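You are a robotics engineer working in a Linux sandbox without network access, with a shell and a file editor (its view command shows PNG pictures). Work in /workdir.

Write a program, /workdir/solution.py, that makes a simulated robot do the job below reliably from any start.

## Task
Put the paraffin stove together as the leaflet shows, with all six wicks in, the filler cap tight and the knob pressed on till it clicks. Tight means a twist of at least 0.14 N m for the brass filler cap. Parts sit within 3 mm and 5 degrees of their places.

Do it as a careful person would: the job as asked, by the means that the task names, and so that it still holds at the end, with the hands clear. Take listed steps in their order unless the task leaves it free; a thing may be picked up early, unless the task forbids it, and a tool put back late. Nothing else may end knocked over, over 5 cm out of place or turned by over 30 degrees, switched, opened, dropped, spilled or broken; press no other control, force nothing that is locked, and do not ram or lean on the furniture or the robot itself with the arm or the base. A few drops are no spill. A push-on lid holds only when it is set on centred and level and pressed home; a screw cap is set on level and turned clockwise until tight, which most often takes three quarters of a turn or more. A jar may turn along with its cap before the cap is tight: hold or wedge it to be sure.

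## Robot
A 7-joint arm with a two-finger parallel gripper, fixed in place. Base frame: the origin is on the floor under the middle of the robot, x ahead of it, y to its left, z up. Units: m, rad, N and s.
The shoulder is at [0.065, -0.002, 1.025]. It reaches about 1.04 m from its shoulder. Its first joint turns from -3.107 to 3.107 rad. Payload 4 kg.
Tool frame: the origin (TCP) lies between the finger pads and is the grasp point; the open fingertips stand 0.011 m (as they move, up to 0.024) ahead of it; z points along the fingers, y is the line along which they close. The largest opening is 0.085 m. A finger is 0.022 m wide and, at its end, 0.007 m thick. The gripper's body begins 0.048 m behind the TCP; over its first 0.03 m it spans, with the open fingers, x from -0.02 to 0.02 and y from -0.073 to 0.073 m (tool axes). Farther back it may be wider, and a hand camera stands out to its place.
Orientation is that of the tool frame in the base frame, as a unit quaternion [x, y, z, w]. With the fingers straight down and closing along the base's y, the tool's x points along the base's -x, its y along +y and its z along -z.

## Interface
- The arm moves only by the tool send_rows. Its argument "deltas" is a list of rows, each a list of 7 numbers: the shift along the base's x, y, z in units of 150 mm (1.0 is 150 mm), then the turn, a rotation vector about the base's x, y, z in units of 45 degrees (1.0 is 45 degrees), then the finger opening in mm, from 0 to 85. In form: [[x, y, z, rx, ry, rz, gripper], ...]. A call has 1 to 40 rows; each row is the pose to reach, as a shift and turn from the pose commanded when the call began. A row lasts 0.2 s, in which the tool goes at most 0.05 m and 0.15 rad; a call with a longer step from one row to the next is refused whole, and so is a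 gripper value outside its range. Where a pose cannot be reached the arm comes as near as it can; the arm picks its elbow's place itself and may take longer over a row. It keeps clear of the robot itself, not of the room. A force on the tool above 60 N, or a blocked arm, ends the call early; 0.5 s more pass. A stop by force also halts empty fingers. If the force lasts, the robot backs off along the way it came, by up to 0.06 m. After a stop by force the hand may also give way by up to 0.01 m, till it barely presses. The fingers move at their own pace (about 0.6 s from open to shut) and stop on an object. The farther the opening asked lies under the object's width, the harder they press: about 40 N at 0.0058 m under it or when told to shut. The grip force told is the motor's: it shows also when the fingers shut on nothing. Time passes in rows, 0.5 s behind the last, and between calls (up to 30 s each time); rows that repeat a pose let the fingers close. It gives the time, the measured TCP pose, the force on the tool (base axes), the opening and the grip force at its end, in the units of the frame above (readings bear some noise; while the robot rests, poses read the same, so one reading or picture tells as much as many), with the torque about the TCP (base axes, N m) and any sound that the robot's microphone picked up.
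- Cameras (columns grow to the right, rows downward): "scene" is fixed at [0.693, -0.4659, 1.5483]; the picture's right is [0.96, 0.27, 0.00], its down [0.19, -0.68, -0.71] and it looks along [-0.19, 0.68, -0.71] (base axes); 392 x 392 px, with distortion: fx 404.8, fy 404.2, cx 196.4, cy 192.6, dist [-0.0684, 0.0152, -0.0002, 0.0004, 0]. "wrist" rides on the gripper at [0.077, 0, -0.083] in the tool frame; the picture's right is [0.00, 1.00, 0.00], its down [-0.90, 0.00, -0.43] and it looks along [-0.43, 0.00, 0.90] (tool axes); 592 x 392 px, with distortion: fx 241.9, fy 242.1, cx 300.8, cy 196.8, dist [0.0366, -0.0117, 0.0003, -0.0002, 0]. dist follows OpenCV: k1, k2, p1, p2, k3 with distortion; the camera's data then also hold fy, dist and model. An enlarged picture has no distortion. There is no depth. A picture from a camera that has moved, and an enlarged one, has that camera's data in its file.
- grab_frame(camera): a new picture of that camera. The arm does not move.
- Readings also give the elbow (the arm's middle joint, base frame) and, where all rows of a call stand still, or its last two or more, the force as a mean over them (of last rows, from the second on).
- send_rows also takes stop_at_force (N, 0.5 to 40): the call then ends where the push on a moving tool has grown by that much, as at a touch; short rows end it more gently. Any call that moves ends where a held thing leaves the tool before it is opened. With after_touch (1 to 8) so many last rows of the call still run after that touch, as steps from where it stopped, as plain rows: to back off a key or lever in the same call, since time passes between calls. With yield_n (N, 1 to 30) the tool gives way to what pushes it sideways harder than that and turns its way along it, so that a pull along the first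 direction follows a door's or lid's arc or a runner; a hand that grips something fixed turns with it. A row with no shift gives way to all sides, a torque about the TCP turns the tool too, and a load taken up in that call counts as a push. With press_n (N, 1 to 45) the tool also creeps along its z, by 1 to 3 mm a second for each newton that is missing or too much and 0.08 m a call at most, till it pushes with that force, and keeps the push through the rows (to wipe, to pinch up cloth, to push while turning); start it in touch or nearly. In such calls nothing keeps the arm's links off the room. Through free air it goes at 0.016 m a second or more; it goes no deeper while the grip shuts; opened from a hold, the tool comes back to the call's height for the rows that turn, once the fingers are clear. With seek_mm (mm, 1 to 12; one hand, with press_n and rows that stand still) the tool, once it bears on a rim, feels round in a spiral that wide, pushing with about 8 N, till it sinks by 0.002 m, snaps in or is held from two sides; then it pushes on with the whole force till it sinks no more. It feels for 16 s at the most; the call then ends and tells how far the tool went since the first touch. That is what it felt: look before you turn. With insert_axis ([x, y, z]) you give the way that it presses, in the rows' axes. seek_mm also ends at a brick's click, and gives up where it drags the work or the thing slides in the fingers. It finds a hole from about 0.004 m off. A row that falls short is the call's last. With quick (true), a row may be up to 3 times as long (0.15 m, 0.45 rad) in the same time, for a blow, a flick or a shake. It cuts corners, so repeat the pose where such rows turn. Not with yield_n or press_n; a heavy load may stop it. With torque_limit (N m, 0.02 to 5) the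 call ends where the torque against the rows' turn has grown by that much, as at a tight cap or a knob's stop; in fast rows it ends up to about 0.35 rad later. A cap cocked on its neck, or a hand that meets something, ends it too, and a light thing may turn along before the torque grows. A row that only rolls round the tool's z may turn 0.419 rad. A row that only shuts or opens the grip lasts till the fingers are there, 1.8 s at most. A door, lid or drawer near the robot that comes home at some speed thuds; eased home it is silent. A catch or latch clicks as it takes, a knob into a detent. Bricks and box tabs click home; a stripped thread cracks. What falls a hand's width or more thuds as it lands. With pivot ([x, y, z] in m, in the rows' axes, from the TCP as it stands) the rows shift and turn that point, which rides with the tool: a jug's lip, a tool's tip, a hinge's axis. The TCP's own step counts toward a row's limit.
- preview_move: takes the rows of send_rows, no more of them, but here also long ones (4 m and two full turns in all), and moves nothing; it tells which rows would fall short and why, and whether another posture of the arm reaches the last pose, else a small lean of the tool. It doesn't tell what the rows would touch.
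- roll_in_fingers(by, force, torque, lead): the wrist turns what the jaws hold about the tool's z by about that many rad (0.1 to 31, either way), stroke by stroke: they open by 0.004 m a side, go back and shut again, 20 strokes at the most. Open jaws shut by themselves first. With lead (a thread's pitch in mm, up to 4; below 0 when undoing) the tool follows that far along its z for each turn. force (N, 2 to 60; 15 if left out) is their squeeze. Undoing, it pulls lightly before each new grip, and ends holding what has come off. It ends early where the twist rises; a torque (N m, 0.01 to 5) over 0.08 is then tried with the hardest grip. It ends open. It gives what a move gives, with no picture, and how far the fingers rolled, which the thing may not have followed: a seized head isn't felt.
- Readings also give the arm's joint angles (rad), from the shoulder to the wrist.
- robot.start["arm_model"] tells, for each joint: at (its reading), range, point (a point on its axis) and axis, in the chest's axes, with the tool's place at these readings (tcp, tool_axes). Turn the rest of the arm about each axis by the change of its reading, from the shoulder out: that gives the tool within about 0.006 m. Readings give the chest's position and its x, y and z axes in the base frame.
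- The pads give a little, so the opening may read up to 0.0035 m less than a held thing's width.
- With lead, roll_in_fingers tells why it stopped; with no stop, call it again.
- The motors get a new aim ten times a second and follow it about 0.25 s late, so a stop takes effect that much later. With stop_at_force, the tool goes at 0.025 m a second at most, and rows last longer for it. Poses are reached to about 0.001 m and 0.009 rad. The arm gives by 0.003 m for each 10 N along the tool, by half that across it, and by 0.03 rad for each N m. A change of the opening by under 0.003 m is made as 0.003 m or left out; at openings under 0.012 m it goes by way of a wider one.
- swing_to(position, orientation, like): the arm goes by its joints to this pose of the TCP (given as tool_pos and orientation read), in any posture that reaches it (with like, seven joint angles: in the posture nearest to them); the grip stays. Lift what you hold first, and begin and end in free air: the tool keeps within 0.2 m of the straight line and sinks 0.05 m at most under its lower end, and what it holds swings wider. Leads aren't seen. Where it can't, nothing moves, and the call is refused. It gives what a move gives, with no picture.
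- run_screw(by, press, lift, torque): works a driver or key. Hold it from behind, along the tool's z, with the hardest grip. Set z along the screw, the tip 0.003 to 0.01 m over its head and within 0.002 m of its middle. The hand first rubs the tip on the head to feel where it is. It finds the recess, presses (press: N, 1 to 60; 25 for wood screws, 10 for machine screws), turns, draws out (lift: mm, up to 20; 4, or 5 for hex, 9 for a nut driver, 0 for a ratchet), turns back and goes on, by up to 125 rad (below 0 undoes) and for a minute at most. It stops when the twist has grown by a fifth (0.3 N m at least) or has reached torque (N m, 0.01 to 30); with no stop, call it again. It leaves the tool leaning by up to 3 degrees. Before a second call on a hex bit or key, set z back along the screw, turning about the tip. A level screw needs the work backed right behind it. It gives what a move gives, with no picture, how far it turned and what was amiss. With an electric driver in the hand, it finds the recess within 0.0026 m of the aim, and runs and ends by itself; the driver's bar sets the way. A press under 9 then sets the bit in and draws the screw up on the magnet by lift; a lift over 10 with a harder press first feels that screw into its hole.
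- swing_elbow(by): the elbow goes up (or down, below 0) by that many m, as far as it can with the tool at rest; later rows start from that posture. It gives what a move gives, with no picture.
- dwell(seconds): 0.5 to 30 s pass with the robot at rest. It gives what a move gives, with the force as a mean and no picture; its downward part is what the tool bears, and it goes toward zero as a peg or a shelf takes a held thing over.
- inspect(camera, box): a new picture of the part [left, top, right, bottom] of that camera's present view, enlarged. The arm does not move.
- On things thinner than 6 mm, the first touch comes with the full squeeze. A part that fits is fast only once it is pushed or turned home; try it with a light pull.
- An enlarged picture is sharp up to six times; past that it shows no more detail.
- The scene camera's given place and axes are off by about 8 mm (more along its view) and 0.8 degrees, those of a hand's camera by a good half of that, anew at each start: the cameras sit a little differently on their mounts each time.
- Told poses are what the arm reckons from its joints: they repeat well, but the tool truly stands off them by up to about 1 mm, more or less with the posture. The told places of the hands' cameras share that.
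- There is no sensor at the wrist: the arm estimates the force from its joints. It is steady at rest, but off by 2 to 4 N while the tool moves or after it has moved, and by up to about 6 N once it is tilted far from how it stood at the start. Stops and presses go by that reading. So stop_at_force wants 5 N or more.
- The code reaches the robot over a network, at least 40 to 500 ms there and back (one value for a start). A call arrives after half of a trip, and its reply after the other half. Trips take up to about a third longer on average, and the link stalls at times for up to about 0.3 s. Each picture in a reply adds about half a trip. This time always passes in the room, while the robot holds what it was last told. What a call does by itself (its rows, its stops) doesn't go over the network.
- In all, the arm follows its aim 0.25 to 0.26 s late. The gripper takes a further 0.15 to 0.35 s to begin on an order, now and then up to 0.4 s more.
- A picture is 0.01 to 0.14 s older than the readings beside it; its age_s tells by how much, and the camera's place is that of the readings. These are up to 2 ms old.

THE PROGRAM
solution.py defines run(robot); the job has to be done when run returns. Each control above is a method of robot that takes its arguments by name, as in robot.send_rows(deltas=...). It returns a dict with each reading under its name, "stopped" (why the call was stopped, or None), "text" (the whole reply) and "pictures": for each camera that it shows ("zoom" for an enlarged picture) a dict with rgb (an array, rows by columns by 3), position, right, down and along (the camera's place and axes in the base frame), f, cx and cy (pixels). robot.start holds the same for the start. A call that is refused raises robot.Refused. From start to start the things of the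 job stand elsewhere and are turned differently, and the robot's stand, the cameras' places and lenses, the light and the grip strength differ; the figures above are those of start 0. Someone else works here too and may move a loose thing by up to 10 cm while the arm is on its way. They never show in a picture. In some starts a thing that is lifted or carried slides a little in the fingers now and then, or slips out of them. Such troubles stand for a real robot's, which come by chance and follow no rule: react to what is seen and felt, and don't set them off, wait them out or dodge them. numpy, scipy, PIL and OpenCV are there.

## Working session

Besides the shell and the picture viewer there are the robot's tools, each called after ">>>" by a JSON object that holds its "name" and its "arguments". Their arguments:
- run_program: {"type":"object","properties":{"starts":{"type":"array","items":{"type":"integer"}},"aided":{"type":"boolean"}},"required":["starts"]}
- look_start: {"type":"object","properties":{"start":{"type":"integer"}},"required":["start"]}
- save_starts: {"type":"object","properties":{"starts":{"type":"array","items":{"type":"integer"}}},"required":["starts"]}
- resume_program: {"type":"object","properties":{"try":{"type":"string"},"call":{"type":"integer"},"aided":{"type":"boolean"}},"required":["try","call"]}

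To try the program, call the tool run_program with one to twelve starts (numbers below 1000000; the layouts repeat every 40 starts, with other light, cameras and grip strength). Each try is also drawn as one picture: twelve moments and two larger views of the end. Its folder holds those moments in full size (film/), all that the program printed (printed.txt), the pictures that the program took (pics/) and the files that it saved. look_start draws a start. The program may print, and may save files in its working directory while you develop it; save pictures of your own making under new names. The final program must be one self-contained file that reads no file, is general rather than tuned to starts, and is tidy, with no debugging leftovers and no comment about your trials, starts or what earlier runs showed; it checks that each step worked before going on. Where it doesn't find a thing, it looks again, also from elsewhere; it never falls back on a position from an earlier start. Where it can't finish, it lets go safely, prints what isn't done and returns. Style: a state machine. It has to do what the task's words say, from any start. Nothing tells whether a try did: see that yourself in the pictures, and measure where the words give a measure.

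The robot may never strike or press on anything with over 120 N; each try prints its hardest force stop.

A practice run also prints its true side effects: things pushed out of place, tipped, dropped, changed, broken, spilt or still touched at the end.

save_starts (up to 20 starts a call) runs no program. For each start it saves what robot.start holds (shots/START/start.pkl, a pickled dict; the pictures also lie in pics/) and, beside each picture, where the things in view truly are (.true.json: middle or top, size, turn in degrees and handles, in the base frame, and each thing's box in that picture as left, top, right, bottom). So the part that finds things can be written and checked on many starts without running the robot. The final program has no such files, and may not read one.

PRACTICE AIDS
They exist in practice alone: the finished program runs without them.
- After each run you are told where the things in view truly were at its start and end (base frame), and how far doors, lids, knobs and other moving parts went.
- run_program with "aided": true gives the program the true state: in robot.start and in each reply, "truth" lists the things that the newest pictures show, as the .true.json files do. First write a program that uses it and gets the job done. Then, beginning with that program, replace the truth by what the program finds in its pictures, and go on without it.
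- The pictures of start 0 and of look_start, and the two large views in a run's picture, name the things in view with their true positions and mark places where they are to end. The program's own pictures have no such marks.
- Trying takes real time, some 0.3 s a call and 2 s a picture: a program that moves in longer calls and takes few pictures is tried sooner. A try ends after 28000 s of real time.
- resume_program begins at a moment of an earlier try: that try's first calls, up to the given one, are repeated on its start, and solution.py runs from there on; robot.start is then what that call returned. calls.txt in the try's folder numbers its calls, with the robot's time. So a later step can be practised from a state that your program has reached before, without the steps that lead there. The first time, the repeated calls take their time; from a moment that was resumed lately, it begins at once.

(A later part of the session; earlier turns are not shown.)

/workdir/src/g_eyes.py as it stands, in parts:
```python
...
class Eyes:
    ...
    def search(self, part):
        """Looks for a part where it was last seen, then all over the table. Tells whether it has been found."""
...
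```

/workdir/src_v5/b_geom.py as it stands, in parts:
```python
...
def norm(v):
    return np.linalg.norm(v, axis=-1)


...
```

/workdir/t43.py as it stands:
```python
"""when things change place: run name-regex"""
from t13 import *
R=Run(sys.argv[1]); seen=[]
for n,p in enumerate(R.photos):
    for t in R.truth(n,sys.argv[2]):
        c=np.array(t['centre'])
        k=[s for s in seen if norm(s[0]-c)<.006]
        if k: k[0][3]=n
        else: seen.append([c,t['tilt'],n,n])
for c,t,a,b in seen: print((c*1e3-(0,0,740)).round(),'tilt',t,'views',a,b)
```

```bash
cd /workdir && cat > t45.py <<'EOF'
"""confirm scores, true and false, by kind"""
import sys,re,glob,collections,numpy as np
T=collections.defaultdict(list);F=collections.defaultdict(list)
for a in sys.argv[1:]:
  for d in sorted(glob.glob(f'/workdir/runs/{a}*')):
    for l in open(d+'/printed.txt'):
        m=re.search(r'confirm v \[(\d+).*LOCATE (.*) score (\S+) size (\d+) \((\S+) (\S+) (\S+)\) tilt (\S+).*?(?:T-e \[(.*?)\] tilt (\d+)|$)',l)
        if not m: continue
        if m[9] is None: (T if float(m[3])>.6 else F)[m[2]].append((float(m[3]),d[-2:]+':'+m[1])); continue
        e=np.linalg.norm([float(x) for x in m[9].split()]); dt=abs(float(m[8])-float(m[10]))
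        (T if e<6 else F)[m[2]].append((float(m[3]),d[-2:]+':'+m[1]+'(t%s/%s e%.0f)'%(m[8][:-2],m[10],e)))
for k in T: print(k,'TRUE',len(T[k]),' '.join('%.2f %s'%x for x in sorted(T[k])[:7]),'\n    FALSE',len(F[k]),' '.join('%.2f %s'%x for x in sorted(F[k])[::-1][:6]))
EOF
python t45.py 026; sed -n '/choose_part outer/,/SKIPPING/p' runs/026_start18/printed.txt | grep -v "measure_stove\|locate v\|score 0.[012]. size\|score 0.00" | cut -c1-200 | head -34; python t43.py 026_start18 outer
```

```text
knob TRUE 4 0.71 18:62 0.75 19:26 0.79 16:25 0.81 17:86 
    FALSE 23 0.39 18:26 0.30 18:53 0.29 18:50 0.24 18:32 0.24 17:50 0.22 18:44
filler cap TRUE 8 0.60 18:103(t96/90 e1) 0.67 16:44(t180/180 e1) 0.73 17:109(t90/86 e1) 0.75 18:89(t90/89 e1) 0.75 18:96(t90/88 e1) 0.77 18:127(t180/180 e1) 0.77 19:104(t3/0 e1) 
    FALSE 0 
wick TRUE 24 0.47 17:293(t0/0 e1) 0.48 18:347(t0/0 e1) 0.48 18:504(t0/0 e1) 0.48 19:126(t0/0 e1) 0.50 18:213(t0/0 e1) 0.50 18:484(t0/0 e1) 0.50 19:281(t0/0 e0) 
    FALSE 142 0.54 17:248 0.53 17:229 0.39 17:383(t89/0 e402) 0.37 17:386(t85/0 e373) 0.36 17:419(t89/0 e496) 0.36 17:407(t86/0 e488)
inner sleeve TRUE 4 0.71 18:695(t90/90 e1) 0.76 19:340(t86/90 e2) 0.78 16:259(t0/0 e1) 0.86 17:452(t0/0 e1) 
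    FALSE 13 0.36 18:683(t124/90 e241) 0.35 18:689(t174/90 e233) 0.33 18:686(t12/90 e228) 0.27 18:656(t81/90 e344) 0.27 18:644(t20/90 e345) 0.25 18:653(t80/90 e351)
outer sleeve TRUE 3 0.75 16:278(t0/0 e1) 0.76 17:471(t0/0 e1) 0.77 19:359(t0/0 e1) 
    FALSE 159 0.56 18:1390(t61/90 e1539) 0.53 18:809(t80/90 e1506) 0.50 18:846(t82/90 e1509) 0.47 18:961(t94/90 e1517) 0.47 18:852(t84/90 e1484) 0.47 18:1103(t63/90 e1535)
chimney TRUE 5 0.73 16:305(t0/0 e1) 0.74 17:491(t0/0 e1) 0.76 19:388(t15/164 e1) 0.78 16:296(t0/0 e1) 0.84 18:1400(t21/21 e1) 
    FALSE 1 0.13 19:379(t0/164 e350)
pan support TRUE 3 0.81 19:586(t0/0 e1) 0.85 16:607(t0/0 e1) 0.86 18:1518(t0/0 e2) 
    FALSE 0 
leg TRUE 13 0.62 17:510(t6/6 e0) 0.65 19:495(t0/0 e1) 0.66 17:855(t88/89 e1) 0.67 16:765(t0/0 e1) 0.67 18:1422(t88/89 e1) 0.68 17:862(t88/89 e1) 0.68 19:407(t88/89 e0) 
    FALSE 185 0.50 17:845(t89/0 e170) 0.50 17:703(t90/0 e209) 0.50 17:693(t88/0 e165) 0.49 17:700(t88/0 e169) 0.49 16:412(t94/0 e291) 0.48 17:596(t90/0 e171)
top ring TRUE 2 0.69 19:565(t66/67 e1) 0.84 18:1499(t0/0 e2) 
    FALSE 0 
>> choose_part outer sleeve t=5278 cpu=1775 call=1951
>> approach outer sleeve t=5278 cpu=1775 call=1951
      grip cost 1.44 (10, 0, 0, 0) rel -2 pitch 10 roll 0 crowd 0.0 open 14 (577.1 113.0 0.0) tilt 0.0 dir 0 yaw 0.0
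      measure_loose v [712] score 0.65 (577.2 112.6 -0.1) tilt 0.0 dir 0 yaw 0.0 | T-e [-0.7  0.4 -0.6] tilt 0 yaw -42.0
      measure_loose v [713] score 0.64 (577.0 112.6 -0.2) tilt 0.0 dir 0 yaw 0.0 | T-e [-0.5  0.4 -0.5] tilt 0 yaw -42.0
>> take_hold outer sleeve t=5286 cpu=1778 call=1955
>> carry outer sleeve t=5291 cpu=1778 call=1958
      setting cost 1.26 seat rel 3 pitch 10 roll 0 (566.0 342.7 85.0) tilt 0.0 dir 38 yaw 26.0
      measure_held v [714] 0.70/60 0.70/60 0.73/65  change [1.3 0.2 0.2] 1.3deg w 3.0 | T-e [-0.1  0.2 -0.4] tilt 1 yaw -39.0
   !!  | thud | F [-1.1  1.8 -2.4] w 16.7 tcp [536.4 373.5 981.3] q [ 0.5  0.7 -0.3  1.2  0.2  1.2 -0.1] []
   DROPPED on purpose at [536.4 373.5 981.3]
carry: dropped on purpose
>> recover outer sleeve t=5302 cpu=1779 call=1963
>> search outer sleeve t=5307 cpu=1779 call=1966
      confirm v [719, 720, 721] LOCATE outer sleeve score 0.36 size 317 (655.9 409.0 44.4) tilt 90.0 dir 42 yaw -48.4 | T-e [-802.8 -974.4 -741.4] tilt 90 yaw 59.0
      confirm v [722, 723, 724] LOCATE outer sleeve score 0.33 size 428 (566.5 345.6 92.0) tilt 0.0 dir 139 yaw -0.1 | T-e [-687.  -887.6 -823.6] tilt 90 yaw 59.0
      confirm v [734, 735, 736] LOCATE outer sleeve score 0.32 size 475 (565.8 342.7 84.9) tilt 0.0 dir 0 yaw -49.1 | T-e [-686.5 -885.1 -816.6] tilt 90 yaw 59.0
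      confirm v [743, 744, 745] LOCATE outer sleeve score 0.33 size 471 (565.7 343.0 85.0) tilt 0.0 dir 0 yaw -49.1 | T-e [-686.3 -885.3 -816.6] tilt 90 yaw 59.0
      confirm v [755, 756, 757] LOCATE outer sleeve score 0.34 size 333 (688.4 404.6 44.4) tilt 90.0 dir 43 yaw -47.5 | T-e [-835.  -970.5 -741.4] tilt 90 yaw 59.0
      confirm v [758, 759, 760] LOCATE outer sleeve score 0.32 size 314 (634.9 429.9 44.4) tilt 90.0 dir 48 yaw -42.4 | T-e [-779.2 -998.  -741.4] tilt 90 yaw 59.0
      confirm v [803, 804, 805] LOCATE outer sleeve score 0.33 size 330 (578.5 613.5 44.4) tilt 90.0 dir -135 yaw -44.8 | T-e [ -674.6 -1130.9  -740.6] tilt 90 yaw 59.0
      confirm v [806, 807, 808] LOCATE outer sleeve score 0.41 size 281 (504.5 480.3 27.0) tilt 66.1 dir 45 yaw -24.1 | T-e [ -647.8 -1045.1  -738.1] tilt 90 yaw 59.0
      confirm v [809, 810, 811] LOCATE outer sleeve score 0.53 size 289 (542.4 543.6 47.6) tilt 80.0 dir 45 yaw -35.1 | T-e [ -687.6 -1110.1  -750.7] tilt 90 yaw 59.0
>> approach outer sleeve t=6115 cpu=2076 call=2235
>> make_room outer sleeve t=6115 cpu=2076 call=2235
>> shove outer sleeve t=6115 cpu=2076 call=2235
      SHOVE rel 29 pitch 2 roll 15 [493.8 576.9 771.9] [19.8 -2.6  0. ]
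>> search outer sleeve t=6134 cpu=2080 call=2240
      confirm v [831, 832, 833] LOCATE outer sleeve score 0.34 size 329 (640.3 429.2 44.4) tilt 90.0 dir 39 yaw -51.0 | T-e [-788.3 -993.4 -741.4] tilt 90 yaw 59.0
      confirm v [834, 835, 836] LOCATE outer sleeve score 0.33 size 300 (534.8 538.9 42.7) tilt 92.9 dir 44 yaw -48.0 | T-e [ -680.6 -1105.6  -737.9] tilt 90 yaw 59.0
      confirm v [840, 841, 842] LOCATE outer sleeve score 0.35 size 242 (512.1 471.7 39.8) tilt 66.1 dir 44 yaw -20.4 | T-e [ -655.8 -1036.1  -751. ] tilt 90 yaw 59.0
      confirm v [846, 847, 848] LOCATE outer sleeve score 0.50 size 290 (548.8 544.5 47.1) tilt 82.2 dir 46 yaw -39.9 | T-e [ -693.7 -1111.6  -748.7] tilt 90 yaw 59.0
      confirm v [852, 853, 854] LOCATE outer sleeve score 0.47 size 293 (669.5 421.6 47.9) tilt 84.5 dir 44 yaw -39.0 | T-e [-815.4 -987.9 -748.3] tilt 90 yaw 59.0
      confirm v [855, 856, 857] LOCATE outer sleeve score 0.35 size 274 (651.6 414.2 48.9) tilt 93.4 dir 37 yaw -56.3 | T-e [-800.3 -977.6 -743.7] tilt 90 yaw 59.0
[576. 113.  35.] tilt 0 views 0 713
[577. 129. 198.] tilt 1 views 714 714
[-121. -542. -696.] tilt 90 views 715 1530
```

```bash
cd /workdir && sed -n '/choose_part wick.*call=541/,/call=631/p' runs/026_start17/printed.txt | grep -v "measure_stove\|locate v\|^>> [lt]" | cut -c1-200 | head -40; sed -n '/choose_part leg.*call=1061/,/call=1258/p' runs/026_start19/printed.txt | grep -v "measure_stove\|locate v\|^>> [t]" | cut -c1-190 | tail -n +7 | head -64
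```

```text
>> choose_part wick t=1268 cpu=301 call=541
>> approach wick t=1268 cpu=301 call=541
      grip cost 1.07 (10, 0, 0, 0) rel 6 pitch 10 roll 0 crowd 0.2 open 14 (323.6 353.7 5.0) tilt 0.0 dir 0 yaw 135.2
      measure_loose v [197] score 0.79 (323.5 353.5 5.0) tilt 0.0 dir 0 yaw 135.2 | T-e [-0.7  0.6 -0.4] tilt 0 yaw -45.0
      measure_loose v [198] score 0.79 (323.3 353.6 5.0) tilt 0.0 dir 0 yaw 135.2 | T-e [-0.4  0.6 -0.4] tilt 0 yaw -45.0
>> carry wick t=1281 cpu=303 call=548
      setting cost 0.46 seat rel -6 pitch 10 roll -0 (556.2 353.2 62.0) tilt 0.0 dir -123 yaw 104.6
      measure_held v [199] 0.66/18 0.66/18 0.68/19  change [-1.   0.6  0. ] 0.8deg w 9.5 | T-e [-0.4  0.  -0.9] tilt 1 yaw -51.0
   !!  | thud | F [ 0.4  0.7 -0.3] w 23.2 tcp [507.2 345.  931.3] q [ 0.6  0.6 -0.1  1.5  0.1  0.9 -0.1] []
   DROPPED on purpose at [506.7 344.9 930.9]
carry: dropped on purpose
>> recover wick t=1291 cpu=304 call=553
>> search wick t=1297 cpu=304 call=556
      confirm v [204, 205, 206] LOCATE wick score 0.74 size 118 (381.5 413.8 5.0) tilt 90.0 dir -41 yaw 49.4 | T-e [ 0.1  0.9 -0.5] tilt 90 yaw 49.0
>> approach wick t=1347 cpu=311 call=576
      grip cost 23.68 (-75, 1, 0, 2) rel 92 pitch 15 roll 0 crowd 6.5 open 14 (381.5 413.8 5.0) tilt 90.0 dir -41 yaw 49.4
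      measure_loose v [207] score 0.70 (381.5 414.2 5.0) tilt 90.0 dir -41 yaw 49.3 | T-e [ 0.1  0.6 -0.5] tilt 90 yaw 49.0
      measure_loose v [208] score 0.69 (381.6 414.4 5.0) tilt 90.0 dir -41 yaw 49.2 | T-e [ 0.1  0.3 -0.6] tilt 90 yaw 49.0
>> carry wick t=1368 cpu=313 call=584
      setting cost 10.91 ASIDE rel -77 pitch 15 roll 0 (225.2 511.5 5.0) tilt 90.0 dir 180 yaw 62.1
      measure_held v [209] 0.63/18 0.69/22 0.69/22  change [ 0.   0.1 -0.1] 0.2deg w 9.5 | T-e [ 0.1  0.  -0.6] tilt 90 yaw 50.0
>> set_down wick t=1384 cpu=316 call=588
   !! stopped in row 8: TOUCH | None | F [0.6 0.6 1.6] w 9.5 tcp [179.9 512.2 785.3] q [ 1.7  0.8  0.4  1.6 -0.   0.7 -1.4] []
   !! stopped in row 3: TOUCH | None | F [-0.5  0.1  0.3] w 9.5 tcp [179.6 512.1 785.3] q [ 1.7  0.8  0.4  1.6 -0.   0.7 -1.4] []
set_down: the wick met something on its way down
>> recover wick t=1388 cpu=316 call=590
>> carry wick t=1390 cpu=316 call=591
      setting cost 11.40 ASIDE rel -107 pitch 15 roll -0 (221.6 498.1 4.7) tilt 90.0 dir 150 yaw 29.9
      measure_held v [210] 0.64/18 0.68/21 0.59/20  change [ 0.   1.  -0.2] 1.1deg w 9.5 | T-e [-0.9  0.5  0.1] tilt 90 yaw -89.0
>> set_down wick t=1398 cpu=318 call=595
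   !! stopped in row 8: TOUCH | None | F [ 0.1 -0.3  2.1] w 9.5 tcp [181.6 521.4 785.2] q [ 1.5  0.9  0.1  1.4  0.2  1.  -2.1] []
   !! stopped in row 3: TOUCH | None | F [-1.  -0.3  2.5] w 9.5 tcp [181.5 521.6 785.2] q [ 1.5  0.9  0.1  1.4  0.2  1.  -2.1] []
set_down: the wick met something on its way down
>> recover wick t=1402 cpu=318 call=597
>> carry wick t=1404 cpu=318 call=598
      setting cost 11.86 ASIDE rel 62 pitch 15 roll 0 (721.9 4.8 4.9) tilt 90.0 dir -120 yaw 146.4
      measure_held v [211] 0.61/17 0.68/20 0.68/23  change [ 0.2  1.  -0.1] 1.1deg w 9.5 
>> set_down wick t=1422 cpu=321 call=603
   !! stopped in row 12: TOUCH | None | F [0.  0.6 2. ] w 9.5 tcp [699.  -34.9 768. ] q [-0.3  1.  -0.2  1.2 -0.1  0.8  1.3] []
>> approach wick t=1430 cpu=321 call=607
      setting cost 0.26 seat rel -2 pitch 20 roll 0 (543.3 443.2 55.0) tilt 0.0 dir -129 yaw 101.5
   DROPPED on purpose at [ 350.4  541.4 1006.2]
carry: dropped on purpose
>> recover leg t=2545 cpu=775 call=1071
>> search leg t=2550 cpu=775 call=1074
      confirm v [407, 408, 409] LOCATE leg score 0.68 size 284 (341.7 544.6 6.0) tilt 88.7 dir 43 yaw -44.3 | T-e [ 0.  -0.1 -0.1] tilt 89 yaw -47.0
>> approach leg t=2597 cpu=788 call=1095
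      grip cost 14.89 (85, 4, 0, 1) rel -19 pitch -4 roll -0 crowd 0.0 open 14 (341.7 544.6 6.0) tilt 88.7 dir 43 yaw -44.3
      measure_loose v [410] score 0.73 (341.6 544.7 6.0) tilt 88.7 dir 43 yaw -44.5 | T-e [ 0.  -0.2 -0.1] tilt 89 yaw -47.0
      measure_loose v [411] score 0.69 (342.0 544.5 6.0) tilt 88.7 dir 43 yaw -44.5 | T-e [-0.4  0.  -0.1] tilt 89 yaw -47.0
>> carry leg t=2612 cpu=789 call=1102
      setting cost 11.51 ASIDE rel -119 pitch -4 roll -0 (538.5 276.5 5.8) tilt 88.7 dir -90 yaw 90.0
      measure_held v [412] 0.52/15 0.51/15 0.63/23 SLID change [ 0.2 -1.4 -2.8] 11.1deg w 12.2 | T-e [0.3 0.6 2.5] tilt 81 yaw -47.0
>> set_down leg t=2629 cpu=792 call=1105
>> approach leg t=2644 cpu=792 call=1109
      grip cost 7.94 (45, 1, 0, 2) rel -109 pitch -43 roll 0 crowd 0.0 open 14 (537.2 277.6 3.3) tilt 87.9 dir -90 yaw 10.9
      measure_loose v [413] score 0.06 (541.1 269.7 3.3) tilt 87.9 dir -86 yaw 14.8 | T-e [ 50.6 -14.4   2.4] tilt 89 yaw 5.0
approach: the leg is not where it was
>> recover leg t=2651 cpu=795 call=1111
>> search leg t=2656 cpu=795 call=1114
      confirm v [418, 419, 420] LOCATE leg score 0.72 size 296 (590.4 255.7 6.0) tilt 88.7 dir -84 yaw 5.7 | T-e [-0.5 -0.6  0.2] tilt 89 yaw 5.0
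>> approach leg t=2706 cpu=806 call=1133
      grip cost 12.35 (45, 1, 0, 3) rel -99 pitch -44 roll -15 crowd 0.1 open 7 (590.4 255.7 6.0) tilt 88.7 dir -84 yaw 5.7
      measure_loose v [421] score 0.76 (590.5 255.3 6.0) tilt 88.7 dir -84 yaw 5.5 | T-e [-0.3 -0.1  0.2] tilt 89 yaw 5.0
      measure_loose v [422] score 0.76 (590.6 255.2 6.1) tilt 88.7 dir -84 yaw 5.5 | T-e [-0.4  0.   0.2] tilt 89 yaw 5.0
>> carry leg t=2726 cpu=813 call=1141
      setting cost 6.52 seat rel -78 pitch 45 roll -0 (542.9 442.6 55.0) tilt 0.0 dir 148 yaw 131.5
      measure_held v [423] 0.38/20 0.64/37 0.64/37  change [-7.5 -1.4  1.2] 6.6deg w 12.2 | T-e [2.8 1.2 0. ] tilt 29 yaw -17.0
>> carry leg t=2736 cpu=815 call=1144
      setting cost 6.78 seat rel -83 pitch 47 roll -4 (542.9 442.6 62.0) tilt 0.0 dir -46 yaw 131.5
      measure_held v [424] 0.37/19 0.65/38 0.69/35  change [-7.8 -1.4  1.2] 6.7deg w 12.2 | T-e [ 2.9  1.5 -0.2] tilt 30 yaw -17.0
>> line_up leg t=2742 cpu=816 call=1147
      measure_held v [425] 0.45/25 0.63/38 0.68/40  change [-6.6  1.3 -0.7] 7.2deg w 12.2 | T-e [ 2.5  0.7 -0.3] tilt 4 yaw -15.0
      measure_held v [428] 0.39/21 0.70/42 0.68/41  change [-7.8  2.5 -0.8] 8.7deg w 12.2 | T-e [3.4 0.3 0.5] tilt 4 yaw -15.0
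      measure_held v [431] 0.35/18 0.64/37 0.62/37  change [-6.7 -1.  -0.6] 7.1deg w 12.2 | T-e [ 2.6  1.8 -0.3] tilt 4 yaw -15.0
      measure_held v [434] 0.36/19 0.68/40 0.66/39  change [-7.6  0.5 -0.7] 7.4deg w 12.2 | T-e [ 2.9  1.3 -0.2] tilt 4 yaw -15.0
      measure_held v [437] 0.34/18 0.61/36 0.65/39  change [-6.9 -0.8 -0.7] 7.8deg w 12.2 | T-e [ 3.1  1.3 -0.1] tilt 4 yaw -15.0
      measure_held v [440] 0.39/21 0.66/39 0.67/40  change [-7.6  1.5 -0.8] 7.8deg w 12.2 | T-e [2.8 0.3 0.9] tilt 4 yaw -16.0
>> lower leg t=2763 cpu=823 call=1171
   !! stopped in row 4: TOUCH | None | F [ 1.  -1.7  0.9] w 12.2 tcp [525.6 456.4 940.7] q [ 1.3  1.   0.3  0.9  0.6  1.4 -1.9] []
   !! stopped in row 4: TOUCH | None | F [ 0.9 -2.4 -0.2] w 12.2 tcp [526.5 456.1 940.7] q [ 1.3  1.   0.3  0.9  0.6  1.4 -1.9] []
>> line_up leg t=2767 cpu=823 call=1174
      measure_held v [443] 0.37/19 0.63/37 0.66/36  change [-7.2  0.3 -0.8] 8.2deg w 12.2 | T-e [2.2 0.7 0.5] tilt 3 yaw -17.0
>> lower leg t=2767 cpu=824 call=1177
   !! stopped in row 4: TOUCH | None | F [ 0.4 -1.9  0.9] w 12.2 tcp [525.8 456.5 940.6] q [ 1.3  1.   0.3  0.9  0.6  1.4 -1.9] []
   !! stopped in row 4: TOUCH | None | F [ 1.1 -2.7  0.6] w 12.2 tcp [525.9 456.6 940.4] q [ 1.3  1.   0.3  0.9  0.6  1.4 -1.9] []
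>> line_up leg t=2772 cpu=824 call=1180
      measure_held v [446] 0.36/19 0.68/41 0.71/44  change [-8.7  0.8 -0.9] 8.5deg w 11.8 | T-e [3.1 1.6 0.8] tilt 3 yaw -18.0
      measure_held v [449] 0.34/17 0.69/41 0.67/41  change [-8.7  2.3 -1.1] 8.8deg w 11.8 | T-e [2.5 0.5 0.9] tilt 4 yaw -18.0
      measure_held v [452] 0.35/18 0.65/38 0.69/42  change [-5.4 -0.1 -0.8] 8.1deg w 11.8 | T-e [ 1.4  1.3 -0.2] tilt 4 yaw -18.0
      measure_held v [455] 0.39/21 0.69/42 0.70/42  change [-7.6  2.2 -0.8] 7.8deg w 11.8 | T-e [2.1 0.3 0.9] tilt 2 yaw -18.0
      measure_held v [458] 0.39/21 0.69/42 0.70/43  change [-8.5  3.7 -1.1] 8.3deg w 11.8 | T-e [2.2 0.4 0.8] tilt 3 yaw -18.0
      measure_held v [461] 0.40/22 0.63/37 0.68/41  change [-7.4 -0.5 -0.8] 7.2deg w 11.8 | T-e [2.3 1.6 0. ] tilt 3 yaw -19.0
>> lower leg t=2788 cpu=830 call=1204
   !! stopped in row 5: TOUCH | None | F [ 3.1 -1.7 -1. ] w 11.8 tcp [525.7 456.6 940.7] q [ 1.3  1.   0.3  0.9  0.6  1.4 -1.9] []
   !! stopped in row 4: TOUCH | None | F [ 2.8 -1.  -1.7] w 11.8 tcp [525.7 457.3 940.7] q [ 1.3  1.   0.3  0.9  0.6  1.4 -1.9] []
>> carry leg t=2791 cpu=830 call=1207
      setting cost 13.59 ASIDE rel -82 pitch -42 roll -25 (501.6 266.8 5.7) tilt 88.7 dir -60 yaw -154.8
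      measure_held v [464] 0.37/19 0.52/30 0.62/37  change [-1.9  2.  -0.4] 6.4deg w 11.8 | T-e [-0.   1.7  0.5] tilt 2 yaw -20.0
>> carry leg t=2796 cpu=832 call=1209
      setting cost 13.59 ASIDE rel -79 pitch -42 roll -24 (501.6 266.8 5.7) tilt 88.7 dir -60 yaw -154.8
      measure_held v [465] 0.39/21 0.48/27 0.69/42 SLID change [-6.4  3.   1.3] 11.1deg w 11.8 | T-e [ 1.3  0.9 -1. ] tilt 2 yaw -21.0
>> set_down leg t=2804 cpu=834 call=1212
   !! stopped in row 16: TOUCH | None | F [ 1.4  1.4 -0.3] w 11.8 tcp [553.  162.4 769. ] q [-0.3  1.1 -0.3  1.6 -0.7  0.9 -0.2] []
```

```bash
cd /workdir; ls; wc -l src/*.py
```

```text
an.py
dev.py
exp
mk.sh
pics
prof.py
runs
shots
show.py
slips.py
solution.py
src
src_v1
src_v2
src_v3
src_v4
src_v5
st.py
start0
sub.py
t1.py
t10.py
t11.py
t12.py
t13.py
t14.py
t15.py
t16.py
t17.py
t18.py
t19.py
t2.py
t20.py
t21.py
t22.py
t23.py
t24.py
t25.py
t26.py
t27.py
t28.py
t29.py
t3.py
t30.py
t31.py
t32.py
t33.py
t34.py
t35.py
t36.py
t37.py
t38.py
t39.py
t4.py
t40.py
t41.py
t42.py
t43.py
t44.py
t45.py
t5.py
t6.py
t7.py
t8.py
t9.py
tmp
tools.py
    22 src/a_head.py
   178 src/b_geom.py
   322 src/c_shapes.py
   347 src/d_view.py
   245 src/e_arm.py
   454 src/f_room.py
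   325 src/g_eyes.py
   397 src/h_job.py
  2290 total
```

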